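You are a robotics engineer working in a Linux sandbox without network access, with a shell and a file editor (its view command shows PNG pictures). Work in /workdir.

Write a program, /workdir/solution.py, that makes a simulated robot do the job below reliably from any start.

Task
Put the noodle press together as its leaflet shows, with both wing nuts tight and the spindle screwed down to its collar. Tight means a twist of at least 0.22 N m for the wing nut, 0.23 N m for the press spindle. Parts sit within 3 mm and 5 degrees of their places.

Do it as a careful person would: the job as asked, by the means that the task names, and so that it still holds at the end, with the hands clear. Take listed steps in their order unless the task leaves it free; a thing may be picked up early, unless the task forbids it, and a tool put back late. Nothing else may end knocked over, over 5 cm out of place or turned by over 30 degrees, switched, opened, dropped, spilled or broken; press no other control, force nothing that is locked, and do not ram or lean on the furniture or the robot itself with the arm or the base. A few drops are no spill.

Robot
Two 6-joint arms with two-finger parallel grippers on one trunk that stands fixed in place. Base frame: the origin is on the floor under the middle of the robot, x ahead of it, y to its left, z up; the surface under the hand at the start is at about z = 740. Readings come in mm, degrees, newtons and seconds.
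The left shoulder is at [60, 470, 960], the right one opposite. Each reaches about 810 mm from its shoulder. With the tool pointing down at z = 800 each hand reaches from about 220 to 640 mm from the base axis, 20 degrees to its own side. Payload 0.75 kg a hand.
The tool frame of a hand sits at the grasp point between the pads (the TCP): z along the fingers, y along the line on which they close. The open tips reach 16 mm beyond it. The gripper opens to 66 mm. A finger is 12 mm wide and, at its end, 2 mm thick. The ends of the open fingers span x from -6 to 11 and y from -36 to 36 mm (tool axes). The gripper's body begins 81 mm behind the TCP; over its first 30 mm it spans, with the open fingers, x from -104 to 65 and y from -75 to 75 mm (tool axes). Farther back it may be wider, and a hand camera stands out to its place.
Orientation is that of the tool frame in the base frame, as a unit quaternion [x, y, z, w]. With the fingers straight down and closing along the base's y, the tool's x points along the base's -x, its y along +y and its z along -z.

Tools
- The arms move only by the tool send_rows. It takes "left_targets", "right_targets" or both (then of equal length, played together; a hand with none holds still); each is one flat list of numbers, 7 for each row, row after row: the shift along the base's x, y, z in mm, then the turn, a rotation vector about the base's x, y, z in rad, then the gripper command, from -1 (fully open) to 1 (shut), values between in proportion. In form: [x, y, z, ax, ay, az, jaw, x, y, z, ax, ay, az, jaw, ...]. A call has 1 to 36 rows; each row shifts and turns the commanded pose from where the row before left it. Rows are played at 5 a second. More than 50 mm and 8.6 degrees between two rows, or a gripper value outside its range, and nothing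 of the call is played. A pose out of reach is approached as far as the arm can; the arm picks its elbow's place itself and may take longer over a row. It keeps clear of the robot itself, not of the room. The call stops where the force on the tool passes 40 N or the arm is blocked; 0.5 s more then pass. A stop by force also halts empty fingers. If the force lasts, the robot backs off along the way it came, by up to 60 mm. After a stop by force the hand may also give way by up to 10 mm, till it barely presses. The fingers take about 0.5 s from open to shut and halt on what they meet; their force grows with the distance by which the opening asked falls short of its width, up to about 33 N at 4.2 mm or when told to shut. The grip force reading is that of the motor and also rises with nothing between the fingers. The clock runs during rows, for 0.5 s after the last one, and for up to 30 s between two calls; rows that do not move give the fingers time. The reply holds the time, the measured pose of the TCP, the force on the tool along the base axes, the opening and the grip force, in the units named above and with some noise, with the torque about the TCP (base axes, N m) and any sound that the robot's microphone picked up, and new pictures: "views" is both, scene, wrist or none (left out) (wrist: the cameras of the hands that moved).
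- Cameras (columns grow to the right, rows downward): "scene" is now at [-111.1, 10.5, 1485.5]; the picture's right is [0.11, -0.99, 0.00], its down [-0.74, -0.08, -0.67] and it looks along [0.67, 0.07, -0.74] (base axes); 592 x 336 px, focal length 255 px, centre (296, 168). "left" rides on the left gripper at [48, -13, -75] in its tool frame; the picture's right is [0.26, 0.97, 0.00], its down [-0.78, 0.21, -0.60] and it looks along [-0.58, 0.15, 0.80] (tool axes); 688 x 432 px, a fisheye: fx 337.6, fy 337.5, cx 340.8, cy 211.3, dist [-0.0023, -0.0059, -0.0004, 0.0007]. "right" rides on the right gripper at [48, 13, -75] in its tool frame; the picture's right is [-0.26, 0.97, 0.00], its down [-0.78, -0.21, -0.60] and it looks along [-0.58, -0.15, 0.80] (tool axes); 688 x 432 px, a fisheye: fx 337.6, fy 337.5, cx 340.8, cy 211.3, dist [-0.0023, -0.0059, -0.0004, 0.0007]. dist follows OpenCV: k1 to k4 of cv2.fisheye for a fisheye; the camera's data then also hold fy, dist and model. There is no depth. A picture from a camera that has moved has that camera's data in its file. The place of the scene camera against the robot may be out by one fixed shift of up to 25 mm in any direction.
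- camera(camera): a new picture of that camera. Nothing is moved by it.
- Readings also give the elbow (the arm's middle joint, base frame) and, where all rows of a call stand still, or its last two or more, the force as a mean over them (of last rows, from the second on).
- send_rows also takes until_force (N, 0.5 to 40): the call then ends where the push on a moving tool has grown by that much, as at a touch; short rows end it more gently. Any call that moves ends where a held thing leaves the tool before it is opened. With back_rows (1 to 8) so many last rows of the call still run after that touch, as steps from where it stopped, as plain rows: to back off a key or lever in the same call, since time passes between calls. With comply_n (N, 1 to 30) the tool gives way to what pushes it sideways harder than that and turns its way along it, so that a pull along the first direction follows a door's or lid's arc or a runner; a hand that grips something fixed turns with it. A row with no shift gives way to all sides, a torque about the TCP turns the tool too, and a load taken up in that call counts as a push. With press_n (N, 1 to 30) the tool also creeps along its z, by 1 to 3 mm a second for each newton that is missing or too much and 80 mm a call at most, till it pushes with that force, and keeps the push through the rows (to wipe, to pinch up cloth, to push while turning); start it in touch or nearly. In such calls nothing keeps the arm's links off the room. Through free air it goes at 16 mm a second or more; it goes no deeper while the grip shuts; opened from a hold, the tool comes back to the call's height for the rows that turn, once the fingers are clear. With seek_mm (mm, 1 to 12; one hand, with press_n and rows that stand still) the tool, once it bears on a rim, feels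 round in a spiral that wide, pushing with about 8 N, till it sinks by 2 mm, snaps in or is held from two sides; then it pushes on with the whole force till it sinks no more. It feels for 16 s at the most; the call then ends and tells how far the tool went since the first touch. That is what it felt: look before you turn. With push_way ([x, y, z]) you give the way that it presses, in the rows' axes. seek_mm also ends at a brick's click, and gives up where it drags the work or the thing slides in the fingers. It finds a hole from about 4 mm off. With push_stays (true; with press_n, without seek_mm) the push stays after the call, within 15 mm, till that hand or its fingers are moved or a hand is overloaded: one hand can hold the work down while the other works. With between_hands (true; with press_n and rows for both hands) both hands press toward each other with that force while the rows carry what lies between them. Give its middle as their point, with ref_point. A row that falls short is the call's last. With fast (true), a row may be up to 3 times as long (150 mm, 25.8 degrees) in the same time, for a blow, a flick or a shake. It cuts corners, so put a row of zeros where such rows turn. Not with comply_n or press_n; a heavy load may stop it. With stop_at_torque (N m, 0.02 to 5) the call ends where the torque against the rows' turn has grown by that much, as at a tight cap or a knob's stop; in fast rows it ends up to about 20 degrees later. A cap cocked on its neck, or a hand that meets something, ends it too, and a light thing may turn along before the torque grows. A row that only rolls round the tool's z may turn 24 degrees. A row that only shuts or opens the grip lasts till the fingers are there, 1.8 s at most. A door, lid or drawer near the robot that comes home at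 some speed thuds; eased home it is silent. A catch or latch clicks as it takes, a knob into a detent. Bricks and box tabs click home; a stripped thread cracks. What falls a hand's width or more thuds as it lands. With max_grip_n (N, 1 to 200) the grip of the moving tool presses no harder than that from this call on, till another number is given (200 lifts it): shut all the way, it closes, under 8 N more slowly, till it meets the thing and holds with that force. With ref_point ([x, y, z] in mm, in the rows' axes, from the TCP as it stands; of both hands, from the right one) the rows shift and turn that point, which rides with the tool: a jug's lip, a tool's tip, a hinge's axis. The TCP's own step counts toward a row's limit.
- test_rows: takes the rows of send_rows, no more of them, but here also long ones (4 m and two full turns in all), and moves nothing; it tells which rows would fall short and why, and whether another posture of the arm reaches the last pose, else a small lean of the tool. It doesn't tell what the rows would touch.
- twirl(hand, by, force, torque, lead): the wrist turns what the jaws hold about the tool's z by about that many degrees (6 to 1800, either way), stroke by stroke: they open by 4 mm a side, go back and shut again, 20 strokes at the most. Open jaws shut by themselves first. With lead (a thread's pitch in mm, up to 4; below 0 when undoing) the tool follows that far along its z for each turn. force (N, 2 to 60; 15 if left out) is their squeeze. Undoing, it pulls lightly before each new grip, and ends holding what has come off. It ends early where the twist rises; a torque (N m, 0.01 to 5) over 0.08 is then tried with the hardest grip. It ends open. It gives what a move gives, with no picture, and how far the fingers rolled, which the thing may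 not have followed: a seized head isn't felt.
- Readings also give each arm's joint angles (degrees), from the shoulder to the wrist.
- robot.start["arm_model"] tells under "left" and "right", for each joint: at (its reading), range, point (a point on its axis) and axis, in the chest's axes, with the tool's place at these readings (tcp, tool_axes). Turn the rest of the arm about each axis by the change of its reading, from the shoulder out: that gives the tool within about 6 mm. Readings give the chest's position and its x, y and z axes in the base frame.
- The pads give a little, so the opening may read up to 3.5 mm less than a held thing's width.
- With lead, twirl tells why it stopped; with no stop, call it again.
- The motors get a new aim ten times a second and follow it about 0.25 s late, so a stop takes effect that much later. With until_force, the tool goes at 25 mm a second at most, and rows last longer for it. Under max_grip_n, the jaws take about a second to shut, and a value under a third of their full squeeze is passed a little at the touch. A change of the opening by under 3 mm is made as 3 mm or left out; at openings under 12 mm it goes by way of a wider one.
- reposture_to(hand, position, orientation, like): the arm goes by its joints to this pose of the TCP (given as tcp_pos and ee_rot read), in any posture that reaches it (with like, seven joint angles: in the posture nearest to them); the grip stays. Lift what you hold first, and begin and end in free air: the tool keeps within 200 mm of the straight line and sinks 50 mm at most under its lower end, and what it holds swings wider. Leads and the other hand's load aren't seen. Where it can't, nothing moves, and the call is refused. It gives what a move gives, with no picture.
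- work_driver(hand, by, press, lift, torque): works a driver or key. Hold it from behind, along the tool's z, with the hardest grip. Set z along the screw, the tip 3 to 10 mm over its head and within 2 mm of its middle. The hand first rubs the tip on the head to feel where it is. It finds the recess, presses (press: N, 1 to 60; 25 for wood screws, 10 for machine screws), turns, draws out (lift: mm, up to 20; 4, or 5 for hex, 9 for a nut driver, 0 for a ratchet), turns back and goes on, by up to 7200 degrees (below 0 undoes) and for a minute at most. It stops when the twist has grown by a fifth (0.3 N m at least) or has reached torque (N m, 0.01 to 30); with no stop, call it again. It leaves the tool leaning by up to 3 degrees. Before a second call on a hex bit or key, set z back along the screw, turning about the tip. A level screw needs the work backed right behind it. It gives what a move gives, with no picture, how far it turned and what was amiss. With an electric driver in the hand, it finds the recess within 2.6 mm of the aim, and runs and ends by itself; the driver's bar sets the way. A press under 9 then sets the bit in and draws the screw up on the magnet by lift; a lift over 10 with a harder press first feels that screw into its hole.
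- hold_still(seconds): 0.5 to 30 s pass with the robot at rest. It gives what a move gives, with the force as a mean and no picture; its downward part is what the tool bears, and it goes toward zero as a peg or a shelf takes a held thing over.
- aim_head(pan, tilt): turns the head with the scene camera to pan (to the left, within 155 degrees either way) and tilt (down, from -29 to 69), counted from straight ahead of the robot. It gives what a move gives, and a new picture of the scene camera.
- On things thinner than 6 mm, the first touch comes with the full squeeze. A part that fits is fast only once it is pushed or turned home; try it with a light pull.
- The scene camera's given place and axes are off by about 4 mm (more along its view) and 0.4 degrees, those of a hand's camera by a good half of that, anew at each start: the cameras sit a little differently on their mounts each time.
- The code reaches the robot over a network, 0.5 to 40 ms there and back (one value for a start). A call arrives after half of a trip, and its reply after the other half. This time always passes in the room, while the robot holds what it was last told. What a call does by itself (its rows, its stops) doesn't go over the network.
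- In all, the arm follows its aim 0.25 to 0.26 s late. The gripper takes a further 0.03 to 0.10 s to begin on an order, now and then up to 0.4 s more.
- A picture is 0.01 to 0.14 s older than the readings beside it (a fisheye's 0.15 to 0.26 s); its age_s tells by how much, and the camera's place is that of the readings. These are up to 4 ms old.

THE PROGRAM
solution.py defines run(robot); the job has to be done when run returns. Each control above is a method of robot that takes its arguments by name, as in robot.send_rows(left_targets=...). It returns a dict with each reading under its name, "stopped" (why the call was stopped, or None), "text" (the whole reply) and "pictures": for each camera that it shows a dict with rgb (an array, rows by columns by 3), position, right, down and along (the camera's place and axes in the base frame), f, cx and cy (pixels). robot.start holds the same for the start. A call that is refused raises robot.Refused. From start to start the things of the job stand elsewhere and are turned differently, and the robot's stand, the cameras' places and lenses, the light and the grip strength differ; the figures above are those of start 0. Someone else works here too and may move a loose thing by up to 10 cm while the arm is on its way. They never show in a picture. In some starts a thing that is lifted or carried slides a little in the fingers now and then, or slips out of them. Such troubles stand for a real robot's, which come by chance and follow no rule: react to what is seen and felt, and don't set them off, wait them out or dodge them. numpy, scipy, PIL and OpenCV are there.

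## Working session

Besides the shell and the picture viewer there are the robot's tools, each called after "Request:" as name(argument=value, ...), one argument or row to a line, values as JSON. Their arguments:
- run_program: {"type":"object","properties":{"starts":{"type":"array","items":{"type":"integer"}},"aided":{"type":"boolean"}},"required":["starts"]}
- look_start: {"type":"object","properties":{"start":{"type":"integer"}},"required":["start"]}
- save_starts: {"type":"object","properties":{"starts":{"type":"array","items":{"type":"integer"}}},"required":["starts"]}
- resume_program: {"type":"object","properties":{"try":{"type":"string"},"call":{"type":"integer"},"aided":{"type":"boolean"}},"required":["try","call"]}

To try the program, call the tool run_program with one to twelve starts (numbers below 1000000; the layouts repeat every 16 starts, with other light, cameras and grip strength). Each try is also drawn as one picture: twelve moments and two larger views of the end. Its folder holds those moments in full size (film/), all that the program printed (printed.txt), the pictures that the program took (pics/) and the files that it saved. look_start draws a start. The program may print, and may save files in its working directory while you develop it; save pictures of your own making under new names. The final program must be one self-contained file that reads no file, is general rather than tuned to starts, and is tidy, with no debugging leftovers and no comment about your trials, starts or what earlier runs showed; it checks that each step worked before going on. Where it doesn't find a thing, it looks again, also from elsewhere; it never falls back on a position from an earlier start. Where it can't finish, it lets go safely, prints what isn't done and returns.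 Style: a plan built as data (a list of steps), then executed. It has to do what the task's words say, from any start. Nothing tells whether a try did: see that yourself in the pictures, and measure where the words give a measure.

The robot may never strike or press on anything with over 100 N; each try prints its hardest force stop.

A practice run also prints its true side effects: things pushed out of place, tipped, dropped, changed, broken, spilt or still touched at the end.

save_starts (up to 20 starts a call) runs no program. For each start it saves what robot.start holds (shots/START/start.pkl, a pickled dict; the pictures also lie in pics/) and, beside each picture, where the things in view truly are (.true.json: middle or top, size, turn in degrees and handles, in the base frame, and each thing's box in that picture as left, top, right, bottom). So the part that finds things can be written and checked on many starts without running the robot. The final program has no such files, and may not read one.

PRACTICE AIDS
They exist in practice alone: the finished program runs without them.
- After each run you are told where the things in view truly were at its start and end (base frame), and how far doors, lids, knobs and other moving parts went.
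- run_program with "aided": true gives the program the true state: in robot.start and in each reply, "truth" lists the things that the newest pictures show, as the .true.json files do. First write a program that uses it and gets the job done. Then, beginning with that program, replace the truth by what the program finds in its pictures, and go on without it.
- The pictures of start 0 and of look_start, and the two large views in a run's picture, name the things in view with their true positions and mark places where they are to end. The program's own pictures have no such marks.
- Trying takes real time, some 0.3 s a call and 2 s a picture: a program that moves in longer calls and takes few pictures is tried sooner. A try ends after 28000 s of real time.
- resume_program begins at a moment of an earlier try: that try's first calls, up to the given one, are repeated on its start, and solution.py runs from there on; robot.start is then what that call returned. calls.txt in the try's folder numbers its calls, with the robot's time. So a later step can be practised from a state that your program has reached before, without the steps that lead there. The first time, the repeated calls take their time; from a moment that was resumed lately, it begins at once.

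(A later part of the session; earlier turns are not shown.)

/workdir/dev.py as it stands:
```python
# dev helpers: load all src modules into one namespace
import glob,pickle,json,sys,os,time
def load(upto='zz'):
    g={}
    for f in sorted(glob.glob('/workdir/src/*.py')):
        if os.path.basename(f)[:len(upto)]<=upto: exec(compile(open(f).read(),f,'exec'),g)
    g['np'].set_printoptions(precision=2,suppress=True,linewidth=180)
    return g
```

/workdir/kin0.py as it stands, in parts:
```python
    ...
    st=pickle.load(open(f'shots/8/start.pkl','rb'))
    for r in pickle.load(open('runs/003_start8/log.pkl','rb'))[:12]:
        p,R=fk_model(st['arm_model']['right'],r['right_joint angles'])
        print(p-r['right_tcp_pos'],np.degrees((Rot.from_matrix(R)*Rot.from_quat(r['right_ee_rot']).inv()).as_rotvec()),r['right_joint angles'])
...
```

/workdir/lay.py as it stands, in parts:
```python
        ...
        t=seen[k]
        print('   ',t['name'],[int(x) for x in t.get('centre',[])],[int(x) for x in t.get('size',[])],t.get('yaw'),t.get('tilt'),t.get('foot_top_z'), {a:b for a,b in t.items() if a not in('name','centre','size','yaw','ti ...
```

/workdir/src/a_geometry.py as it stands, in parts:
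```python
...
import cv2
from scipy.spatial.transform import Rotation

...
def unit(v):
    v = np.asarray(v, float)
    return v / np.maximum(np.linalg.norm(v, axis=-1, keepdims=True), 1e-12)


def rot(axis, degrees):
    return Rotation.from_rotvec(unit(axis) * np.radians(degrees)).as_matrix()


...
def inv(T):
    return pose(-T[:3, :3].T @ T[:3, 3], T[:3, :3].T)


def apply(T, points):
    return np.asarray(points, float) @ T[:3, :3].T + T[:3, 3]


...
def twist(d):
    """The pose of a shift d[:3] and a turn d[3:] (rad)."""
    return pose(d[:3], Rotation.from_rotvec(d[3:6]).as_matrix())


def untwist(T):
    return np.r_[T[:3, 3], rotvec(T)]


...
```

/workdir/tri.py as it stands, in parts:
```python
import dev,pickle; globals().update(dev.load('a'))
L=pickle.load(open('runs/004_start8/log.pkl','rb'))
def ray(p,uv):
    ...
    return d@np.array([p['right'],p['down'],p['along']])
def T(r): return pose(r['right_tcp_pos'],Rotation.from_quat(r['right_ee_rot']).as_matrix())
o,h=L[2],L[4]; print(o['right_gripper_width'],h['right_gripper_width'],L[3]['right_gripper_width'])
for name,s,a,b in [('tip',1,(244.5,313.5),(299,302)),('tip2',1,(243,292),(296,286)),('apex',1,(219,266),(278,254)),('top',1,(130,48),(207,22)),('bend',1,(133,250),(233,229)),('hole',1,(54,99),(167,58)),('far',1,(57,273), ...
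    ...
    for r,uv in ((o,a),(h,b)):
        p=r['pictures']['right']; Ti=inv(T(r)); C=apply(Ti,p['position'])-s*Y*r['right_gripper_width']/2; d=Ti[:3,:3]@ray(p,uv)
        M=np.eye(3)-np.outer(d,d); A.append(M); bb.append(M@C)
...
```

```bash
cd /workdir; cat > src/b_shapes.py <<'E'


# -------------------------------------------------------------------- shapes
NOTHING, GREY, RED, YELLOW, BLACK, WHITE = range(6)
SKIN = 0.15  # solids are this much smaller than their edges, so that an edge doesn't hide itself


def cylinder_span(o, d, centre, radius, z0, z1):
    """Where rays o + t d enter and leave a cylinder along z."""
    ox, oy = o[0] - centre[0], o[1] - centre[1]
    a = d[:, 0] ** 2 + d[:, 1] ** 2 + 1e-12
    b = (ox * d[:, 0] + oy * d[:, 1]) / a
    square = b * b - (ox * ox + oy * oy - radius * radius) / a
    half = np.sqrt(np.maximum(square, 0))
    dz = np.where(np.abs(d[:, 2]) < 1e-9, 1e-9, d[:, 2])
    ta, tb = (z0 - o[2]) / dz, (z1 - o[2]) / dz
    enter = np.maximum(-b - half, np.minimum(ta, tb))
    leave = np.minimum(-b + half, np.maximum(ta, tb))
    return enter, np.where(square > 0, leave, -np.inf)


def planes_span(o, d, normals, offsets):
    """Where rays o + t d enter and leave the convex solid normals . p <= offsets."""
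    speed = d @ normals.T
    speed = np.where(np.abs(speed) < 1e-9, 1e-9, speed)
    t = (offsets - normals @ o) / speed
    return np.where(speed < 0, t, -np.inf).max(1), np.where(speed > 0, t, np.inf).min(1)


class Shape:
    """A rigid thing: edge samples to match in pictures, and solids for hiding and for collisions."""

    def __init__(self, spacing=1.0):
        self.spacing = spacing
        self.samples = np.zeros((0, 16))  # point, tangent, length, radius, two face normals, weight, tag
        self.solids = []
        self.corners = np.zeros((0, 3))

    def _add(self, points, tangents, length, radius=0, faces=(0,) * 6, weight=1.0, tag=0):
        block = np.zeros((len(points), 16))
        block[:, :3], block[:, 3:6], block[:, 6], block[:, 7] = points, tangents, length, radius
        block[:, 8:14], block[:, 14], block[:, 15] = faces, weight, tag
        self.samples = np.vstack([self.samples, block])

    def line(self, a, b, radius=0, faces=(0,) * 6, margin=0.6, **how):
        """A straight edge or, with a radius, the two outlines of a rod."""
        a, b = np.array(a, float), np.array(b, float)
        length = np.linalg.norm(b - a)
        n = max(2, int(length / self.spacing))
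        points = a + np.linspace(margin, length - margin, n)[:, None] * unit(b - a)
        for side in ([1, -1] if radius else [0]):
            self._add(points, unit(b - a), length / n, side * radius, faces, **how)

    def ring(self, centre, z, radius, **how):
        n = max(24, int(2 * np.pi * radius / min(self.spacing, 1.0)))
        c, s = np.cos(np.arange(n) * 2 * np.pi / n), np.sin(np.arange(n) * 2 * np.pi / n)
        self._add(np.c_[centre[0] + radius * c, centre[1] + radius * s, np.full(n, z)],
                  np.c_[-s, c, 0 * c], 2 * np.pi * radius / n, **how)

    def _solid(self, kind, data, holes, colour, corners):
        self.solids.append((kind, data, holes, colour))
        self.corners = np.vstack([self.corners, corners])
        self.centre = (self.corners.min(0) + self.corners.max(0)) / 2
        self.radius = np.linalg.norm(self.corners - self.centre, axis=1).max()

    def drum(self, radius, z0, z1, colour, centre=(0, 0), bore=None, rings=(True, True), **how):
        """A cylinder along z; bore is (radius, from, to)."""
        self.line((*centre, z0), (*centre, z1), radius, **how)
        for z, shown in zip((z0, z1), rings):
            if shown:
                self.ring(centre, z, radius, **how)
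        holes = []
        if bore:
            holes = [(centre, bore[0], bore[1] - 5 * (bore[1] <= z0), bore[2] + 5 * (bore[2] >= z1))]
            for z in bore[1:]:
                self.ring(centre, z, bore[0], **how)
        corners = [(centre[0] + radius * np.cos(a), centre[1] + radius * np.sin(a), z)
                   for a in np.arange(8) * np.pi / 4 for z in (z0, z1)]
        self._solid("drum", (centre, radius, z0, z1), holes, colour, corners)

    def box(self, low, high, colour, rounding=0, holes=(), **how):
        """A box; holes are (x, y, radius) and go through it along z."""
        ends = np.array([low, high], float)
        normals, offsets = [*np.eye(3), *-np.eye(3)], [*ends[1], *-ends[0]]
        for k in range(3):
            i, j = (k + 1) % 3, (k + 2) % 3
            for si in (0, 1):
                for sj in (0, 1):
                    ni, nj = np.eye(3)[i] * (2 * si - 1), np.eye(3)[j] * (2 * sj - 1)
                    edge = np.zeros((2, 3))
                    edge[:, i], edge[:, j], edge[:, k] = ends[si, i], ends[sj, j], ends[:, k]
                    self.line(*(edge - rounding * (ni + nj)), rounding, (*ni, *nj), 0.6 + rounding, **how)
                    if rounding:
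                        normals.append(unit(ni + nj))
                        offsets.append(normals[-1] @ edge[0] - 0.6 * rounding)
        for x, y, radius in holes:
            for z in ends[:, 2]:
                self.ring((x, y), z, radius, weight=2.0)
        holes = [((x, y), radius, low[2] - 5, high[2] + 5) for x, y, radius in holes]
        corners = [(x, y, z) for x in ends[:, 0] for y in ends[:, 1] for z in ends[:, 2]]
        self._solid("planes", (np.array(normals), np.array(offsets)), holes, colour, corners)

    def hull(self, points, colour):
        """A convex solid round the points, without edges."""
        planes = np.unique(ConvexHull(points).equations.round(6), axis=0)
        self._solid("planes", (planes[:, :3], -planes[:, 3]), [], colour, points)

    def cast(self, o, d, grow=0.0):
        """Distance to, and colour of, the first solid along each of the rays from o."""
        depth, colour = np.full(len(d), np.inf), np.zeros(len(d), int)
        along = d @ (self.centre - o)
        near = np.flatnonzero(np.sum((self.centre - o) ** 2) - np.maximum(along, 0) ** 2 < (self.radius + grow + 2) ** 2)
        if not len(near):
            return depth, colour
        d, grow = d[near], grow - SKIN
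        for kind, data, holes, its_colour in self.solids:
            if kind == "drum":
                enter, leave = cylinder_span(o, d, data[0], data[1] + grow, data[2] - grow, data[3] + grow)
            else:
                enter, leave = planes_span(o, d, data[0], data[1] + grow)
            for centre, radius, z0, z1 in holes:
                h0, h1 = cylinder_span(o, d, centre, max(radius - grow, 0), z0 + grow, z1 - grow)
                enter = np.where((h0 <= enter) & (enter < h1), h1, enter)
            hit = (enter < leave) & (enter > 0) & (enter < depth[near])
            depth[near[hit]], colour[near[hit]] = enter[hit], its_colour
        return depth, colour

    def distance(self, points):
        """A lower bound of each point's distance to the shape (below 0 inside)."""
        best = np.full(len(points), np.inf)
        for kind, data, _, _ in self.solids:
            if kind == "drum":
                out = np.hypot(points[:, 0] - data[0][0], points[:, 1] - data[0][1]) - data[1]
                up = np.maximum(data[2] - points[:, 2], points[:, 2] - data[3])
                gap = np.where((out > 0) & (up > 0), np.hypot(out, up), np.maximum(out, up))
            else:
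                gap = (points @ data[0].T - data[1]).max(1)
            best = np.minimum(best, gap)
        return best

    def edges_from(self, eye):
        """The edge samples as seen from a point, hidden ones included."""
        s = self.samples
        curved = np.flatnonzero(s[:, 7])
        if not len(curved):
            return s
        s = s.copy()
        c = s[curved]
        to_eye = eye - c[:, :3]
        to_eye -= np.sum(to_eye * c[:, 3:6], 1, keepdims=True) * c[:, 3:6]
        lean = np.minimum(np.abs(c[:, 7]) / np.linalg.norm(to_eye, axis=1), 1)[:, None]
        normal = lean * unit(to_eye) + np.sign(c[:, 7:8]) * np.sqrt(1 - lean ** 2) * np.cross(c[:, 3:6], unit(to_eye))
        s[curved, :3] += np.abs(c[:, 7:8]) * normal
        keep = np.ones(len(s), bool)
        keep[curved] = (np.sum(normal * c[:, 8:11], 1) >= 0) & (np.sum(normal * c[:, 11:14], 1) >= 0) & (lean[:, 0] < 1)
        return s[keep]
E
sed -i 's/^from scipy.spatial.transform import Rotation/from scipy.spatial import ConvexHull\nfrom scipy.spatial.transform import Rotation/' src/a_geometry.py
cat > src/c_kit.py <<'E'


# ------------------------------------------------------------------- the kit
D = dict(rod=70, plate=14, round=2.5, post=60, post_r=10, foot_r=14, rod_r=4, stand_r=1.5, sock_r=16, sock=46,
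         hx=34, hy=8, h0=66, h1=82, hr=4, col_r=11, col0=36, col1=41, neck=6, sl_r=10.75, sl_b=5.5,
         cr_hole=5.5, cr_big=25, bar_hole=5.5, bar_mid=7, die_r=29, die_b=25.5, die_step=6, die_foot=24, die_floor=8,
         ba_r=24.5, ba_b=21.5, pi_r=20.5, pi_seat=8, hub_r=9, hub=12, nut_b=4.5, wing=2, w0=3, w1=11, w2=22, w3=13, w4=12,
         sl1=58, sl2=8, sp=-50, board_r=1.5)


def make_kit(D):
    K = {}
    s = K["base"] = Shape(2.0)
    s.box((-60, -105, 0), (60, 105, D['plate']), RED, D['round'])
    for y in (D['rod'], -D['rod']):
        s.drum(D['post_r'], D['plate'] + 6, D['post'], RED, (0, y), rings=(False, True), weight=0.6)
        s.ring((0, y), D['plate'], D['foot_r'], weight=0.6)
        s.drum(D['rod_r'], D['post'], 210, GREY, (0, y), rings=(False, True), tag=1)
    s = K["board"] = Shape(5.0)
    s.box((-170, -370, -12), (170, 370, 0), GREY, D['board_r'], weight=0.5)
    s = K["stand"] = Shape(2.0)
    s.box((-35, -75, 0), (35, 75, 10), YELLOW, D['stand_r'])
    s.drum(D['sock_r'], 10, D['sock'], YELLOW, (0, D['sp']), weight=0.6)
    s = K["spindle"] = Shape()
    s.box((-D['hx'], -D['hy'], D['h0']), (D['hx'], D['hy'], D['h1']), YELLOW, D['hr'])
    s.drum(D['col_r'], D['col0'], D['col1'], GREY)
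    s.drum(D['neck'], 0, D['h0'], GREY, rings=(True, False))
    s = K["sleeve"] = Shape()
    s.drum(D['sl_r'], 0, 90, BLACK, bore=(D['sl_b'], 0, 90))
    s = K["cradle"] = Shape()
    s.box((-31, -88, 0), (31, 88, 14), GREY, holes=[(0, D['rod'], D['cr_hole']), (0, -D['rod'], D['cr_hole']), (0, 0, D['cr_big'])])
    s = K["bar"] = Shape()
    s.box((-16, -88, 0), (16, 88, 16), RED, holes=[(0, D['rod'], D['bar_hole']), (0, -D['rod'], D['bar_hole']), (0, 0, D['bar_mid'])])
    s = K["die"] = Shape()
    s.drum(D['die_foot'], 0, D['die_step'], YELLOW, rings=(True, False))
    s.drum(D['die_r'], D['die_step'], 24, YELLOW, bore=(D['die_b'], D['die_floor'], 24))
    s = K["barrel"] = Shape()
    s.drum(D['ba_r'], 0, 75, GREY, bore=(D['ba_b'], 0, 75))
    s = K["piston"] = Shape()
    s.drum(D['pi_r'], 0, 58, WHITE)
    s.ring((0, 0), 58, D['pi_seat'], weight=0.5)
    s = K["nut"] = Shape(0.7)
    s.drum(D['hub_r'], 0, D['hub'], YELLOW, bore=(D['nut_b'], 0, D['hub']))
    outline = np.array([(D['hub_r'] - 0.3, D['w0']), (20, D['w1']), (20, D['w2']), (D['w3'], D['w2']), (D['hub_r'] - 0.3, D['w4'])])
    for side in (1, -1):
        faces = [np.c_[side * outline[:, 0], np.full(5, y), outline[:, 1]] for y in (D['wing'], -D['wing'])]
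        s.hull(np.vstack(faces), YELLOW)
        for face in faces:
            for a, b in zip(face, face[1:]):
                s.line(a, b)
        for a, b in zip(faces[0][1:4], faces[1][1:4]):
            s.line(a, b)
    return K


KIT = make_kit(D)


def finger_shape(side):
    """A finger, with its pad in the plane y = 0 of the tool frame."""
    shape = Shape()
    for points in ([(-2, 0, 16), (9, 0, 16), (-2, 2, 16), (9, 2, 16), (20, 0, -39), (20, 23, -39), (-19, 0, -50), (-19, 22, -50)],
                   [(20, 0, -39), (20, 30, -39), (-19, 0, -50), (-19, 22, -50), (26, 0, -47), (26, 33, -47),
                    (20, 0, -81), (20, 34, -81), (-20, 0, -81), (-20, 34, -81)]):
        shape.hull(np.array(points, float) * (1, side, 1), BLACK)
    return shape


FINGERS = {side: finger_shape(side) for side in (1, -1)}
E
cat > src/d_vision.py <<'E'


# -------------------------------------------------------------------- vision
def ramp(x, low, high):
    return np.clip((x - low) / (high - low), 0, 1)


def sample(image, uv):
    """The image's values at an array of (column, row) places."""
    flat = np.ascontiguousarray(uv.reshape(-1, uv.shape[-2], 2), np.float32)
    values = cv2.remap(image, flat, None, cv2.INTER_LINEAR, borderMode=cv2.BORDER_REPLICATE)
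    return values.reshape(uv.shape[:-1] + image.shape[2:])


def edge_field(rgb):
    """Edge strength (0 to 1) times the cosine and sine of twice the edge's angle."""
    gx, gy = (cv2.Sobel(rgb, cv2.CV_32F, *order, scale=1 / 8) for order in ((1, 0), (0, 1)))
    xx, yy, xy = (gx * gx).mean(2), (gy * gy).mean(2), (gx * gy).mean(2)
    field = cv2.GaussianBlur(np.dstack([xx - yy, 2 * xy]), (0, 0), 0.8)
    return field / (cv2.GaussianBlur(xx + yy, (0, 0), 0.8)[..., None] + 25)


class View:
    """A picture, its lens, and the pose of its camera."""

    def __init__(self, picture):
        self.rgb = cv2.GaussianBlur(np.asarray(picture["rgb"], np.float32), (0, 0), 0.6)
        self.size = np.array(self.rgb.shape[1::-1])
        self.focal = np.array([picture["f"], picture.get("fy", picture["f"])], float)
        self.middle = np.array([picture["cx"], picture["cy"]], float)
        self.dist = picture["dist"] if picture.get("model") == "fisheye" else None
        axes = np.array([picture["right"], picture["down"], picture["along"]]).T
        self.pose = pose(picture["position"], Rotation.from_matrix(axes).as_matrix())
        self.blockers = []  # (shape, pose, margin) of robot parts in the picture
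        self._cache = {}

    def _bend(self, theta):
        t = theta * theta
        return 1 + t * (self.dist[0] + t * (self.dist[1] + t * (self.dist[2] + t * self.dist[3])))

    def project(self, points):
        p = (points - self.pose[:3, 3]) @ self.pose[:3, :3]
        if self.dist is None:
            return p[..., :2] / np.maximum(p[..., 2:], 1e-3) * self.focal + self.middle
        r = np.hypot(p[..., 0], p[..., 1]) + 1e-9
        theta = np.arctan2(r, p[..., 2])
        return p[..., :2] * (theta * self._bend(np.minimum(theta, 1.4)) / r)[..., None] * self.focal + self.middle

    def rays(self, uv):
        xy = (uv - self.middle) / self.focal
        if self.dist is None:
            return unit(np.c_[xy, np.ones(len(xy))]) @ self.pose[:3, :3].T
        theta = bent = np.linalg.norm(xy, axis=1)
        for _ in range(3):
            theta = bent / self._bend(theta)
        return np.c_[unit(xy) * np.sin(theta)[:, None], np.cos(theta)] @ self.pose[:3, :3].T

    def inside(self, uv, border=4):
        ok = np.all((uv > border) & (uv < self.size - 1 - border), -1)
        return ok if self.dist is None else ok & (np.linalg.norm(uv - self.middle, axis=-1) < 1.02 * self.focal[0] - border)

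    def likeness(self):
        """For each pixel and each colour of the kit, how well they agree (0 to 1)."""
        if "likeness" not in self._cache:
            coarse = self.rgb[::4, ::4].reshape(-1, 3)
            level = coarse.mean(1)
            plain = coarse[(level > 60) & (level < 225) & (np.ptp(coarse, axis=1) < 0.25 * level)]
            cast = np.median(plain / plain.mean(1, keepdims=True), 0) if len(plain) > 200 else np.ones(3)
            r, g, b = cv2.split(cv2.GaussianBlur(self.rgb, (0, 0), 0.7) / cast.astype(np.float32))
            level = np.maximum(r, g) + 20
            red = ramp((r - np.maximum(g, b)) / level, 0.15, 0.3) * ramp((g - b) / (np.abs(r - b) + 1), 0.45, 0.3)
            yellow = ramp((np.minimum(r, g) - b) / level, 0.12, 0.25) * (1 - red)
            grey = 1 - np.maximum(red, yellow)
            black = ramp(np.maximum(r, g), 110, 55)
            white = grey * ramp(np.minimum(r, b), 70, 150)
            self._cache["likeness"] = np.dstack([np.ones_like(r), grey, red, yellow, black, white]).astype(np.float32)
        return self._cache["likeness"]

    def fields(self, blur):
        """Blurred maps for the coarse search: edge direction, and the slopes of redness and yellowness."""
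        if blur not in self._cache:
            if "edges" not in self._cache:
                self._cache["edges"] = edge_field(self.rgb)
            edges = cv2.GaussianBlur(self._cache["edges"], (0, 0), blur) * np.float32(0.7 * np.hypot(blur, 1.5))
            edges /= np.maximum(np.linalg.norm(edges, axis=2, keepdims=True), 1)
            maps = [edges]
            for colour in (RED, YELLOW):
                soft = cv2.GaussianBlur(self.likeness()[..., colour], (0, 0), blur) * np.float32(2.5 * blur / 8)
                maps.append(np.dstack([cv2.Sobel(soft, cv2.CV_32F, 1, 0), cv2.Sobel(soft, cv2.CV_32F, 0, 1)]))
            self._cache[blur] = maps
        return self._cache[blur]

    def cast(self, bodies, rays):
        """Distance to, and colour of, the first of the (shape, pose) bodies along each ray."""
        depth, colour = np.full(len(rays), np.inf), np.zeros(len(rays), int)
        for shape, T, *margin in bodies:
            t, c = shape.cast(apply(inv(T), self.pose[:3, 3]), rays @ T[:3, :3], *margin)
            colour, depth = np.where(t < depth, c, colour), np.minimum(t, depth)
        return depth, colour


class Edges:
    """The edges of some bodies that a view should show."""

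    def __init__(self, view, bodies, others=(), step=3.0):
        self.view = view
        eye = view.pose[:3, 3]
        rows = []
        for k, (shape, T) in enumerate(bodies):
            s = shape.edges_from(apply(inv(T), eye))
            rows.append(np.c_[apply(T, s[:, :3]), s[:, 3:6] @ T[:3, :3].T, s[:, [6, 14, 15]], np.full(len(s), k)])
        s = np.vstack(rows)
        uv = view.project(s[:, :3])
        along = (view.project(s[:, :3] + 0.1 * s[:, 3:6]) - uv) * 10
        pixels = np.minimum(np.linalg.norm(along, axis=1) * s[:, 6], step) * view.inside(uv)
        keep = np.flatnonzero(np.diff(np.floor(np.cumsum(pixels) / step + 1e-6), prepend=0) > 0)
        s, uv, normal = s[keep], uv[keep], unit(along[keep])[:, ::-1] * (1, -1)
        solid = [*bodies, *others]
        depth = np.linalg.norm(s[:, :3] - eye, axis=1)
        seen = view.cast(solid + view.blockers, unit(s[:, :3] - eye))[0] > depth - 0.3
        s, self.uv, self.normal = s[seen], uv[seen], normal[seen]
        self.points, self.weight, self.tag, self.body = s[:, :3], s[:, 7], s[:, 8].astype(int), s[:, 9].astype(int)
        beside = np.vstack([self.uv - 2 * self.normal, self.uv + 2 * self.normal])
        self.sides = view.cast(solid, view.rays(beside))[1].reshape(2, -1)

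    def __len__(self):
        return len(self.points)

    def motion(self, frame):
        """Pixels that each sample moves for a small twist of the bodies in that frame (n x 2 x 6)."""
        axes = frame[:3, :3].T
        moves = [np.broadcast_to(a, self.points.shape) for a in axes]
        moves += [np.cross(a, self.points - frame[:3, 3]) for a in axes]
        steps = np.array([0.01] * 3 + [1e-4] * 3)[:, None, None]
        return ((self.view.project(self.points + np.array(moves) * steps) - self.uv) / steps).transpose(1, 2, 0)

    def coarse_scores(self, shifts, blur):
        """How well the edges match for each of many sets of pixel shifts (m x n x 2)."""
        edges, *slopes = self.view.fields(blur)
        uv = self.uv + shifts
        nx, ny = self.normal.T
        score = np.sum(sample(edges, uv) * np.c_[nx * nx - ny * ny, 2 * nx * ny].astype(np.float32), 2) @ self.weight
        for colour, slope in zip((RED, YELLOW), slopes):
            rise = (self.sides[1] == colour) * 1.0 - (self.sides[0] == colour)
            k = np.flatnonzero(rise)
            if len(k):
                score += 1.5 * np.sum(sample(slope, uv[:, k]) * self.normal[k], 2) @ (rise * self.weight)[k]
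        return score

    def match(self, reach):
        """For each sample, the offset along its normal to the likeliest edge, and that edge's quality (0 to 1)."""
        n = int(np.ceil(reach)) + 3
        offsets = np.arange(-n, n + 1)
        line = self.uv[:, None] + offsets[None, :, None] * self.normal[:, None]
        sideways = self.normal[:, None, ::-1] * (1.5, -1.5)
        left, middle, right = (sample(self.view.rgb, line + k * sideways) for k in (-1, 0, 1))
        colours = (left + middle + right) / 3
        across = np.sqrt(np.mean(np.gradient(colours, axis=1) ** 2, 2))
        along = np.sqrt(np.mean((right - left) ** 2, 2)) / 3
        quality = across ** 2 / (across ** 2 + 12 + 3 * along ** 2)
        rows, columns = np.arange(len(self))[:, None], np.arange(len(offsets))
        pixel = np.clip(np.rint(line), 0, self.view.size - 1).astype(int)
        likeness = self.view.likeness()[pixel[..., 1], pixel[..., 0]]
        for side, shift in ((0, -2), (1, 2)):
            there, mine, other = np.clip(columns + shift, 0, 2 * n), self.sides[side][:, None], self.sides[1 - side][:, None]
            agrees = likeness[rows, there, mine]
            outline = (mine != other) & ((other == RED) | (other == YELLOW))
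            quality *= (0.25 + 0.75 * agrees) * (1 - 0.6 * outline * likeness[rows, there, other])
        peak = np.zeros(across.shape, bool)
        peak[:, 1:-1] = (across[:, 1:-1] >= across[:, :-2]) & (across[:, 1:-1] > across[:, 2:])
        best = np.argmax(quality * peak * across ** 0.15 * np.exp(-0.5 * (offsets / reach) ** 2), 1).clip(1, 2 * n - 1)
        rows = rows[:, 0]
        a, b, c = across[rows, best - 1], across[rows, best], across[rows, best + 1]
        offset = offsets[best] + np.clip(0.5 * (a - c) / np.minimum(a - 2 * b + c, -1e-6), -0.5, 0.5)
        return offset, (quality * peak)[rows, best]


class Fit:
    """Bodies, moved together so that their edges lie on those of one or more views.

    The motion is twist(spread @ z) in the given frame, with z standard normal beforehand.
    """
    PIXEL_NOISE = 1.5  # well over a sample's own scatter: neighbours share their errors

    def __init__(self, views, bodies, frame, spread, others=(), z=None):
        self.views, self.bodies, self.frame, self.spread, self.others = views, bodies, frame, spread, others
        self.z = np.zeros(spread.shape[1]) if z is None else z
        self.information = np.zeros((len(self.z),) * 2)
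        self.support = self.expected = 0.0
        self.hits = np.zeros((0, 4))

    @property
    def motion(self):
        return self.frame @ twist(self.spread @ self.z) @ inv(self.frame)

    @property
    def pose(self):
        return self.motion @ self.bodies[0][1]

    @property
    def share(self):
        """The share of the expected edges that were found."""
        return self.support / (self.expected + 5)

    def edges(self, step=3.0):
        motion = self.motion
        bodies = [(shape, motion @ T) for shape, T in self.bodies]
        found = [Edges(view, bodies, self.others, step) for view in self.views]
        frame = pose(apply(motion, self.frame[:3, 3]), self.frame[:3, :3])
        return [(e, e.motion(frame) @ self.spread) for e in found if len(e)]

    def refine(self, reaches=(4, 2.5, 1.5)):
        for reach in reaches:
            found = self.edges()
            if not found:
                break
            slope = np.vstack([np.einsum("nk,nkj->nj", e.normal, J) for e, J in found])
            offset, quality = np.hstack([e.match(reach) for e, _ in found])
            weight, body, tag = np.hstack([(e.weight, e.body, e.tag) for e, _ in found])
            change = np.zeros(len(self.z))
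            for scale in reach * np.array([1, 0.7, 0.5, 0.4, 0.4]):
                miss = offset - slope @ change
                w = weight * quality / (1 + (miss / scale) ** 2) ** 2 / self.PIXEL_NOISE ** 2
                self.information = slope.T @ (w[:, None] * slope)
                change = np.linalg.solve(self.information + np.eye(len(change)), slope.T @ (w * offset) - self.z)
            self.z = self.z + change
            good = quality * np.exp(-0.5 * (offset - slope @ change) ** 2)
            self.hits = np.c_[good, weight, body, tag]
            self.support, self.expected = good @ weight, weight.sum()
        return self

    def search(self, tries=3):
        """Looks over the whole spread, coarse to fine, and refines the best few places."""
        found = self.edges()
        if not found:
            return self
        count = sum(len(e) for e, _ in found)
        found = self.edges(3.0 * max(1, count / 220)) or found
        slope = np.vstack([np.einsum("nk,nkj->nj", e.normal, J) for e, J in found])
        metric = slope.T @ slope / len(slope)
        pixels = np.sqrt(np.trace(metric))
        if pixels < 2:
            return self.refine()
        blurs = [b for b in (8, 4, 2) if b <= max(2, pixels / 2.5)]
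        random = np.random.default_rng(0)

        def scores(dz, blur):
            total = sum(e.coarse_scores(np.tensordot(dz, J, (1, 2)), blur) for e, J in found)
            return total / len(slope) - 0.004 * np.sum((self.z + dz) ** 2, 1)

        def distinct(dz, score, apart, most):
            chosen = []
            for _ in range(most):
                chosen.append(dz[np.argmax(score)])
                gap = dz - chosen[-1]
                score = np.where(np.sum(gap @ metric * gap, 1) < apart ** 2, -np.inf, score)
                if not np.isfinite(score.max()):
                    break
            return chosen

        dz = 1.3 * random.standard_normal((2000, len(self.z)))
        dz[0] = 0
        seeds = distinct(dz, scores(dz, blurs[0]), 1.2 * blurs[0], tries + 3)
        for blur in blurs:
            local = np.linalg.cholesky(np.linalg.inv(np.eye(len(self.z)) + 2 * metric / blur ** 2))
            best = []
            for seed in seeds:
                for width in (1.2, 0.6):
                    dz = seed + width * random.standard_normal((120, len(self.z))) @ local.T
                    score = scores(dz, blur)
                    seed = dz[np.argsort(score)[-8:]].mean(0)
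                best.append((seed, score.max()))
            seeds = distinct(np.array([b[0] for b in best]), np.array([b[1] for b in best]), blur, len(best))
        fits = [Fit(self.views, self.bodies, self.frame, self.spread, self.others, self.z + seed).refine()
                for seed in seeds[:tries]]
        return max(fits, key=lambda f: f.support - 0.3 * f.expected - 0.5 * f.z @ f.z)

    def covariance(self):
        """Of the twist in the frame."""
        return self.spread @ np.linalg.inv(self.information + np.eye(len(self.z))) @ self.spread.T


def spread_of(mm, degrees):
    """A spread with these standard deviations along and about the three axes."""
    sizes = np.r_[np.broadcast_to(mm, 3), np.radians(np.broadcast_to(degrees, 3))]
    return np.diag(sizes)[:, sizes > 0]
E
cat > devv.py <<'E'
import dev,pickle,time; G=dev.load(); globals().update(G)
def toolpose(r,h): return pose(r[h+'_tcp_pos'],Rotation.from_quat(r[h+'_ee_rot']).as_matrix())
def mkview(r,h):
    v=View(r['pictures'][h]); v.hand=h; v.read=v.pose.copy(); v.r=r
    if h!='scene':
        v.tool=toolpose(r,h); v.mount=inv(v.tool)@v.pose; v.w=r[h+'_gripper_width']; setpose(v,v.pose)
    return v
def setpose(v,T):
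    v.pose=T
    if v.hand!='scene': v.blockers=[(FINGERS[s],T@inv(v.mount)@pose(s*Y*v.w/2),2.5) for s in(1,-1)]
def truth_bodies(things,K=None):
    K=K or KIT; out={}
    for t in things:
        n={'press base':'base','noodle press board':'board','drying stand':'stand','press spindle':'spindle','spacer sleeve':'sleeve','cradle plate':'cradle','cross bar':'bar','noodle die':'die','press barrel':'barrel','piston':'piston','wing nut':'nut'}.get(t['name'])
        if not n: continue
        c=np.array(t['centre']); yaw=t['yaw']; h=t['size'][2]
        if n in('base','board','stand','cradle','bar'): yaw+=90
        R=rot(Z,yaw)@rot(X,t['tilt'])
        T=pose(c,R)@pose((0,0,-h/2 if n!='board' else 6))
        if t['tilt']==0 and n!='board': T[2,3]=t['foot_top_z'][0]
        k=n
        while k in out: k+="'"
        out[k]=(K[n],T)
    return out
def draw(v,bodies,others=(),sc=2,box=None,gam=1):
    im=np.clip(v.rgb,0,255)[...,::-1]
    im=cv2.resize(((im/255)**gam*255).astype('uint8'),None,fx=sc,fy=sc,interpolation=cv2.INTER_CUBIC)
    e=Edges(v,bodies,others)
    if len(e):
        off,q=e.match(1.5)
        for p,o,qq in zip(e.uv,off,q):
            cv2.circle(im,tuple(int(x) for x in np.rint((p+0.5)*sc-0.5)),1,(0,255,0) if qq*np.exp(-o*o/2)>0.3 else (255,0,255),-1)
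    if box=='auto' and len(e):
        c=(e.uv.min(0)+e.uv.max(0))/2; r=np.ptp(e.uv,axis=0).max()/2+12; box=np.r_[np.maximum(c-r,0),c+r].astype(int)
    if box is not None and not isinstance(box,str): im=im[int(box[1]*sc):int(box[3]*sc),int(box[0]*sc):int(box[2]*sc)]
    return im if v.hand=='scene' else im[::-1,::-1].copy()
def sheet(ims,cols,size,out='pics/a.png',labels=None):
    r=[]
    for i,a in enumerate(ims):
        k=min(size[0]/a.shape[1],size[1]/a.shape[0]); a=cv2.resize(a,(min(size[0],int(a.shape[1]*k)),min(size[1],int(a.shape[0]*k))),interpolation=cv2.INTER_AREA)
        a=np.pad(a,((0,size[1]-a.shape[0]),(0,size[0]-a.shape[1]),(0,0)))
        if labels: cv2.putText(a,str(labels[i]),(3,14),0,0.45,(0,255,255),1)
        r.append(a)
    while len(r)%cols: r.append(0*r[0])
    cv2.imwrite('/workdir/'+out,np.vstack([np.hstack(r[i:i+cols]) for i in range(0,len(r),cols)]))
E
cat > t1.py <<'E'
from devv import *
L=pickle.load(open('runs/003_start8/log.pkl','rb'))+pickle.load(open('runs/004_start8/log.pkl','rb'))
B=truth_bodies(L[4]['truth']); bodies=list(B.values())
out=[];ims=[];lab=[]
for i,r in enumerate(L):
    for h in r['pictures']:
        v=mkview(r,h); t=time.time()
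        if len(Edges(v,bodies))<300: continue
        f=Fit([v],bodies,v.tool,spread_of(5,2.5)).search()
        setpose(v,inv(f.motion)@v.pose)
        f=Fit([v],bodies,v.tool,spread_of(3,1)).search()
        setpose(v,inv(f.motion)@v.pose)
        Tt=v.pose@inv(v.mount); d=untwist(inv(v.tool)@Tt)
        print(i,h[0],'share %.2f n %4d'%(f.share,f.expected),'tool-frame err',d[:3].round(1),np.degrees(d[3:]).round(1),np.round(r[h+'_joint angles']).astype(int),'%.1fs'%(time.time()-t))
        out.append((i,h,v.pose,f.share)); ims.append(draw(v,bodies)); lab.append(i)
pickle.dump(out,open('t1.pkl','wb'))
k=[lab.index(i) for i in (13,29,31,42) if i in lab]
sheet([ims[j] for j in k],2,(860,540),labels=[lab[j] for j in k])
E
python3 t1.py
```

```text
0 l share 0.64 n  480 tool-frame err [-5.6 -6.1 -1.1] [-1.8 -2.1  1.4] [ 31  -4   0 100   0  84  31] 0.3s
1 r share 0.36 n  671 tool-frame err [-2.7  0.3 -0.2] [ 2.8 -0.5 -1.4] [ 47  14   0  74 -14  79  48] 0.4s
10 r share 0.39 n  836 tool-frame err [-3.5 -0.1 -0.6] [ 2.8  1.  -1.2] [23  2  0 86  0 91 23] 0.3s
11 r share 0.41 n  746 tool-frame err [-1.5 -0.6  0.2] [ 2.8  0.8 -2.5] [ 18  10   0 109   0  60  18] 0.3s
12 r share 0.58 n  569 tool-frame err [-1. -1. -1.] [ 2.2  0.9 -2.5] [ 27  16   0 120   0  44  27] 0.4s
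13 r share 0.46 n  687 tool-frame err [-2.2 -1.   1.8] [ 2.6 -0.3 -3.1] [ 35  -5   0 131 -18  39  48] 0.3s
14 l share 0.53 n  846 tool-frame err [ 1.  -3.3  3.1] [-0.2 -3.3  2. ] [43 25  0 86  0 69 43] 0.4s
15 l share 0.63 n  307 tool-frame err [ 0.6 -2.2  1.2] [-0.6 -3.   2.4] [36 28  0 86  0 65 36] 0.2s
16 l share 0.61 n 1440 tool-frame err [ 1.9 -4.9  2.8] [ 0.4 -2.6  2.2] [ 55  18   0 110   0  53  55] 0.3s
17 l share 0.63 n 1124 tool-frame err [  0.  -10.7   0.9] [-0.7 -2.7  1.2] [55  7  0 89  0 84 56] 0.3s
18 l share 0.57 n 1061 tool-frame err [-0.7 -9.5  5.4] [-0.1 -2.9  0.5] [ 61  52   0  14   0 114  47] 0.4s
19 r share 0.60 n  531 tool-frame err [2.4 2.8 3.2] [-1.5  1.8 -1.4] [ 20   2   0  98  51  70 -84] 0.2s
20 r share 0.51 n  291 tool-frame err [-2.8 -5.   2. ] [ 1.7  0.1 -2.1] [ 74  -9   0 108 -34  40  47] 0.3s
21 r share 0.60 n  520 tool-frame err [2.7 2.8 2.9] [-1.5  1.8 -1.4] [ 20   2   0  98  51  70 -84] 0.2s
22 r share 0.60 n  529 tool-frame err [2.2 2.8 3. ] [-1.5  1.8 -1.4] [ 20   2   0  98  51  70 -84] 0.3s
23 r share 0.60 n  519 tool-frame err [2.3 2.9 2.3] [-1.5  1.8 -1.5] [ 20   2   0  98  51  70 -84] 0.4s
24 l share 0.46 n  539 tool-frame err [-1.  -5.   5.7] [1.6 2.3 1.6] [  35   14    0   90   61   55 -173] 0.3s
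26 r share 0.44 n  969 tool-frame err [ 0.9 -1.5 -0.4] [ 2.2  1.5 -1.3] [41 19  0 68  1 93 -4] 0.3s
27 r share 0.41 n 1144 tool-frame err [-0.5 -3.5  0.6] [ 1.8  1.8 -1.9] [ 43   1   0 102   1  68  -3] 0.4s
28 r share 0.49 n 1081 tool-frame err [-2.1 -1.8  1.2] [ 2.8 -0.7 -1.7] [56  9  0 92 -7 72 47] 0.4s
29 r share 0.37 n  831 tool-frame err [-1.9  1.9  2.1] [ 2.6 -1.8 -2. ] [ 62  16   0 102 -22  54  74] 0.3s
30 r share 0.42 n 1137 tool-frame err [ 0.1 -1.3  2.5] [ 1.1  1.5 -2.9] [ 46   3   0 128  -4  25   9] 0.3s
31 r share 0.42 n 1193 tool-frame err [4.1 2.3 6.2] [-1.2  1.2 -2.2] [ 23   5   0 115  29  51 -74] 0.3s
32 r share 0.48 n 1020 tool-frame err [3.4 1.  0.7] [-1.6  1.7 -1.4] [ 18  15   0  86  21  79 -86] 0.3s
33 r share 0.55 n  940 tool-frame err [-1.7  3.7  3.5] [-0.6 -1.8 -2. ] [  48  -13    0  116   -7   42 -175] 0.3s
34 r share 0.45 n 1107 tool-frame err [4.8 1.  3.3] [-0.7  1.3 -2.3] [ 72  -1   0 115 -51  48 -79] 0.3s
35 r share 0.37 n  778 tool-frame err [-3.3 -0.8 -0.5] [ 3.1  0.8 -1.3] [27  6  0 85  0 93 26] 0.3s
36 r share 0.40 n  669 tool-frame err [-0.9 -0.9  0.6] [ 2.9  0.6 -2.2] [ 17   7   0 111   0  64  16] 0.3s
37 r share 0.42 n  562 tool-frame err [ 0.1  0.5 -1. ] [ 1.   2.3 -1.9] [  5   6   0 119   4  49 -28] 0.3s
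38 r share 0.44 n 1035 tool-frame err [-1.4  2.5 -0.3] [-1.7  1.2 -2.1] [ -11   19    0  106   21   59 -103] 0.3s
39 r share 0.40 n  670 tool-frame err [0.1 3.  2. ] [ 0.2  1.5 -2. ] [ 10   1   0 145  -2   4   0] 0.3s
40 r share 0.56 n  618 tool-frame err [-1.5 -1.1 -0.7] [ 2.2  0.7 -2.6] [ 27  17   0 118  -2  45  27] 0.4s
41 r share 0.37 n  946 tool-frame err [ 0.  -0.9 -0.7] [ 0.5  2.2 -2.3] [ 22  18   0 117   0  45 -28] 0.4s
42 r share 0.43 n  715 tool-frame err [-1.9  1.6 -0.3] [ 2.1 -1.6 -2.4] [ 27  19   0 112  -2  51  78] 0.4s
43 r share 0.36 n  551 tool-frame err [-1.3 -1.2  1.3] [ 2.6  0.7 -2. ] [ 12   0   0 104  -1  78  12] 0.3s
44 l share 0.47 n  589 tool-frame err [-5.8 -5.1  2.6] [-2.4 -2.7  1.1] [ 53  50   0  15   1 106   1] 0.3s
45 l share 0.44 n  950 tool-frame err [-4.8 -6.2  3.3] [-1.2 -2.2  1.7] [62 34  0 54 -4 78 16] 0.5s
46 l share 0.55 n 1172 tool-frame err [ 1.6 -8.4  2.3] [ 0.4 -2.9  1.6] [ 68  54   0  18 -13 100  51] 0.4s
47 l share 0.52 n 1061 tool-frame err [ 5.3 -9.1  3.2] [ 1.1 -2.6  2.7] [ 71  42   0  62 -24  66  68] 0.4s
48 l share 0.45 n 1103 tool-frame err [-3.3 -7.6  3. ] [-0.6 -1.2  3.2] [60 30  0 86 -5 40 14] 0.4s
49 l share 0.42 n 1050 tool-frame err [-1.7 -0.2  8.1] [-3.3  0.1  2.2] [ 45  32   0  73  22  60 -53] 0.4s
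50 l share 0.51 n 1315 tool-frame err [ 0.7 10.3  2. ] [0.6 2.3 2.5] [  52   16    0   91    6   33 -175] 0.4s
51 l share 0.52 n 1316 tool-frame err [ 0.9 10.2  2.1] [0.6 2.3 2.8] [  52   16    0   91    7   33 -176] 0.4s
52 l share 0.53 n 1322 tool-frame err [ 1.1 10.9  1.7] [0.5 2.3 2.7] [  52   16    0   91    5   33 -175] 0.4s
53 l share 0.54 n 1327 tool-frame err [ 1.6 10.5  1.9] [0.5 2.4 2.7] [  52   16    0   91    5   33 -175] 0.4s
```

View /workdir/pics/a.png

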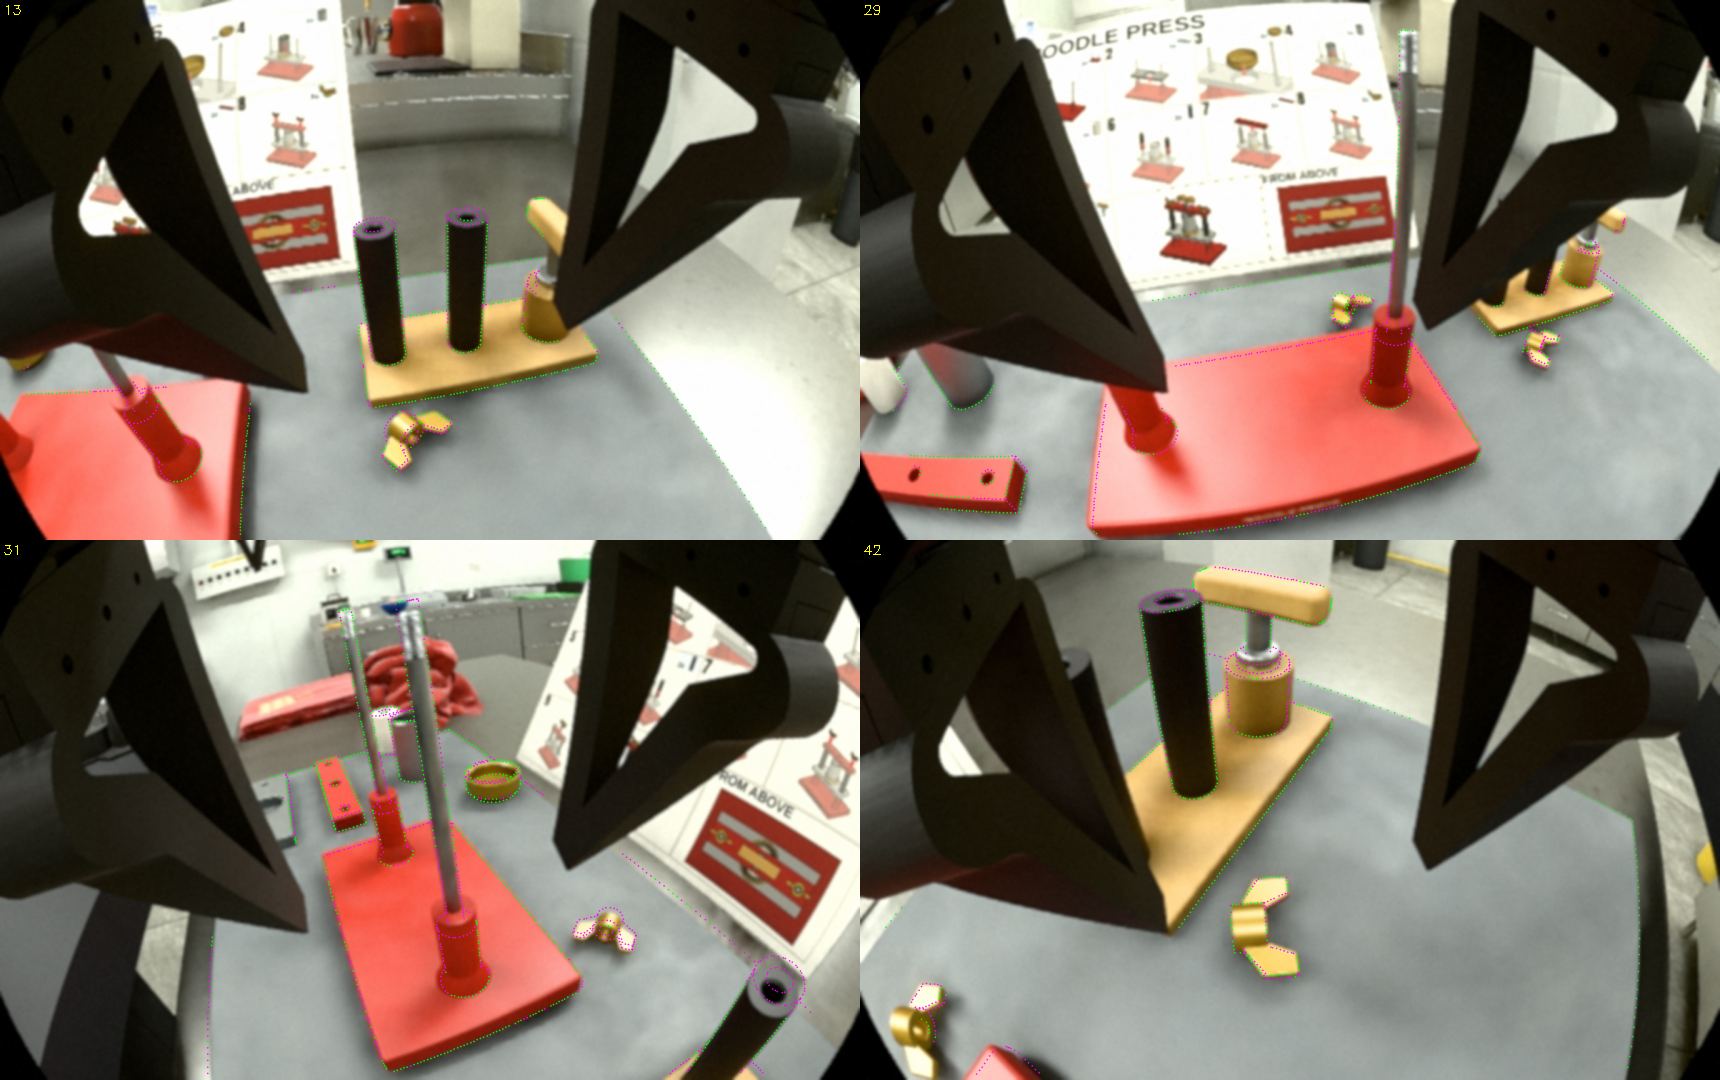

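```bash
cd /workdir; cat > t2.py <<'E'
from devv import *
import re
L=pickle.load(open('runs/003_start8/log.pkl','rb'))+pickle.load(open('runs/004_start8/log.pkl','rb'))
P={k:T for k,(s,T) in truth_bodies(L[4]['truth']).items()}
V=[]
for i,h,T,sh in pickle.load(open('t1.pkl','rb')):
    if i in(21,22,23,51,52,53): continue
    v=mkview(L[i],h); setpose(v,T); v.i=i; V.append(v)
D=dict(D); D.update(post=64,plate=16)
own=dict(base='plate round post post_r foot_r rod_r rod',board='board_r',stand='stand_r sock_r sock sp',spindle='hy h0 h1 hr col_r col0 col1 neck',sleeve='sl_r sl_b',cradle='cr_hole cr_big',bar='bar_hole bar_mid',
 die='die_r die_b die_step die_foot die_floor',barrel='ba_r ba_b',piston='pi_r pi_seat',nut='hub_r hub nut_b wing w0 w1 w2 w3 w4')
def bod(K,names): return [(K[k.strip("'")],P[k]) for k in names]
def score(K,name,views):
    s=0
    mine=[k for k in P if k.strip("'")==name]
    for v in views:
        e=Edges(v,bod(K,mine),bod(K,[k for k in P if k not in mine and k!='board']))
        if len(e):
            o,q=e.match(2); s+=((q*np.exp(-0.5*(o/0.8)**2)-0.2)*e.weight).sum()
    return s
for it in range(3):
    K=make_kit(D)
    for k in P:
        if k in('base',): continue
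        f=Fit(V,bod(K,[k]),P[k],spread_of((1,1,0.1),(1,1,1) if 'sleeve' in k or k=='spindle' else (0,0,1)),bod(K,[o for o in P if o!=k])).refine(); P[k]=f.pose
    for name,ps in own.items():
        mine=[k for k in P if k.strip("'")==name]
        views=sorted(V,key=lambda v:-len(Edges(v,bod(K,mine))))[:8 if name!='base' else 14]
        for p in ps.split():
            st=[0.7,0.35,0.2][it]; vals=D[p]+st*np.arange(-3,4); vals=vals[vals>0.01] if p!='sp' else vals
            sc=[score(make_kit({**D,p:x}),name,views) for x in vals]
            D[p]=round(float(vals[np.argmax(sc)]),2)
    K=make_kit(D); sh=[]
    for v in V:
        f=Fit([v],bod(K,P),v.tool,spread_of(3,1)).refine(); setpose(v,inv(f.motion)@v.pose); sh.append(f.share)
    print(it,np.mean(sh),D,flush=True)
for k in P: print(k,P[k][:3,3],P[k][:3,2])
pickle.dump((D,P,[(v.i,v.hand,v.pose) for v in V]),open('t2.pkl','wb'))
E
time python3 t2.py
```

```text
0 0.5547762670125014 {'rod': 70.0, 'plate': 18.1, 'round': 3.2, 'post': 64.0, 'post_r': 10.7, 'foot_r': 15.4, 'rod_r': 4.0, 'stand_r': 1.5, 'sock_r': 18.1, 'sock': 46.0, 'hx': 34, 'hy': 8.0, 'h0': 65.3, 'h1': 82.0, 'hr': 4.7, 'col_r': 8.9, 'col0': 34.6, 'col1': 43.1, 'neck': 6.0, 'sl_r': 10.75, 'sl_b': 4.8, 'cr_hole': 4.8, 'cr_big': 24.3, 'bar_hole': 4.8, 'bar_mid': 5.6, 'die_r': 29.0, 'die_b': 26.2, 'die_step': 6.7, 'die_foot': 24.7, 'die_floor': 8.7, 'ba_r': 24.5, 'ba_b': 21.5, 'pi_r': 20.5, 'pi_seat': 7.3, 'hub_r': 9.0, 'hub': 12.0, 'nut_b': 5.2, 'wing': 2.0, 'w0': 2.3, 'w1': 9.6, 'w2': 22.0, 'w3': 11.6, 'w4': 14.1, 'sl1': 58, 'sl2': 8, 'sp': -50.0, 'board_r': 3.6}
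1 0.568993862079835 {'rod': 70.0, 'plate': 18.45, 'round': 3.55, 'post': 64.35, 'post_r': 10.7, 'foot_r': 15.75, 'rod_r': 3.65, 'stand_r': 1.85, 'sock_r': 17.75, 'sock': 45.65, 'hx': 34, 'hy': 8.0, 'h0': 64.6, 'h1': 82.0, 'hr': 5.05, 'col_r': 8.55, 'col0': 34.6, 'col1': 43.1, 'neck': 5.65, 'sl_r': 10.75, 'sl_b': 5.15, 'cr_hole': 4.45, 'cr_big': 24.3, 'bar_hole': 4.45, 'bar_mid': 5.95, 'die_r': 29.0, 'die_b': 26.55, 'die_step': 7.4, 'die_foot': 24.35, 'die_floor': 8.35, 'ba_r': 24.15, 'ba_b': 21.5, 'pi_r': 20.5, 'pi_seat': 6.95, 'hub_r': 9.0, 'hub': 12.0, 'nut_b': 5.2, 'wing': 2.0, 'w0': 2.65, 'w1': 9.6, 'w2': 21.65, 'w3': 11.95, 'w4': 14.8, 'sl1': 58, 'sl2': 8, 'sp': -50.0, 'board_r': 4.3}
2 0.5768556855638873 {'rod': 70.0, 'plate': 18.85, 'round': 4.15, 'post': 64.15, 'post_r': 10.7, 'foot_r': 15.75, 'rod_r': 3.65, 'stand_r': 2.05, 'sock_r': 17.75, 'sock': 45.65, 'hx': 34, 'hy': 8.0, 'h0': 64.4, 'h1': 82.2, 'hr': 5.25, 'col_r': 8.55, 'col0': 35.0, 'col1': 43.5, 'neck': 5.65, 'sl_r': 10.55, 'sl_b': 5.15, 'cr_hole': 4.65, 'cr_big': 24.3, 'bar_hole': 4.45, 'bar_mid': 5.95, 'die_r': 29.2, 'die_b': 26.55, 'die_step': 8.0, 'die_foot': 24.15, 'die_floor': 8.55, 'ba_r': 24.35, 'ba_b': 21.3, 'pi_r': 20.5, 'pi_seat': 6.95, 'hub_r': 9.0, 'hub': 11.8, 'nut_b': 5.2, 'wing': 2.0, 'w0': 2.65, 'w1': 9.4, 'w2': 21.65, 'w3': 12.15, 'w4': 15.4, 'sl1': 58, 'sl2': 8, 'sp': -50.0, 'board_r': 4.7}
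cradle [291.93 140.15 751.94] [0. 0. 1.]
die [536.62  38.18 752.  ] [0. 0. 1.]
barrel [483.91 134.06 752.06] [0. 0. 1.]
piston [476.97 239.79 751.95] [0. 0. 1.]
sleeve [ 477.18 -306.96  762.  ] [-0. -0.  1.]
sleeve' [ 477.3  -357.26  761.97] [-0.01  0.    1.  ]
bar [381.97 140.22 751.88] [0. 0. 1.]
nut [ 421.32 -304.25  760.31] [-0.82 -0.57  0.  ]
nut' [ 512.93 -181.57  759.36] [-0.79 -0.62  0.  ]
spindle [ 477.31 -416.04  761.99] [-0.    0.02  1.  ]
base [ 407. -110.  752.] [0. 0. 1.]
stand [ 477.01 -365.24  751.85] [0. 0. 1.]
board [ 406.52 -109.91  751.96] [0. 0. 1.]
real	1m3.878s
user	1m2.279s
sys	0m0.534s
```

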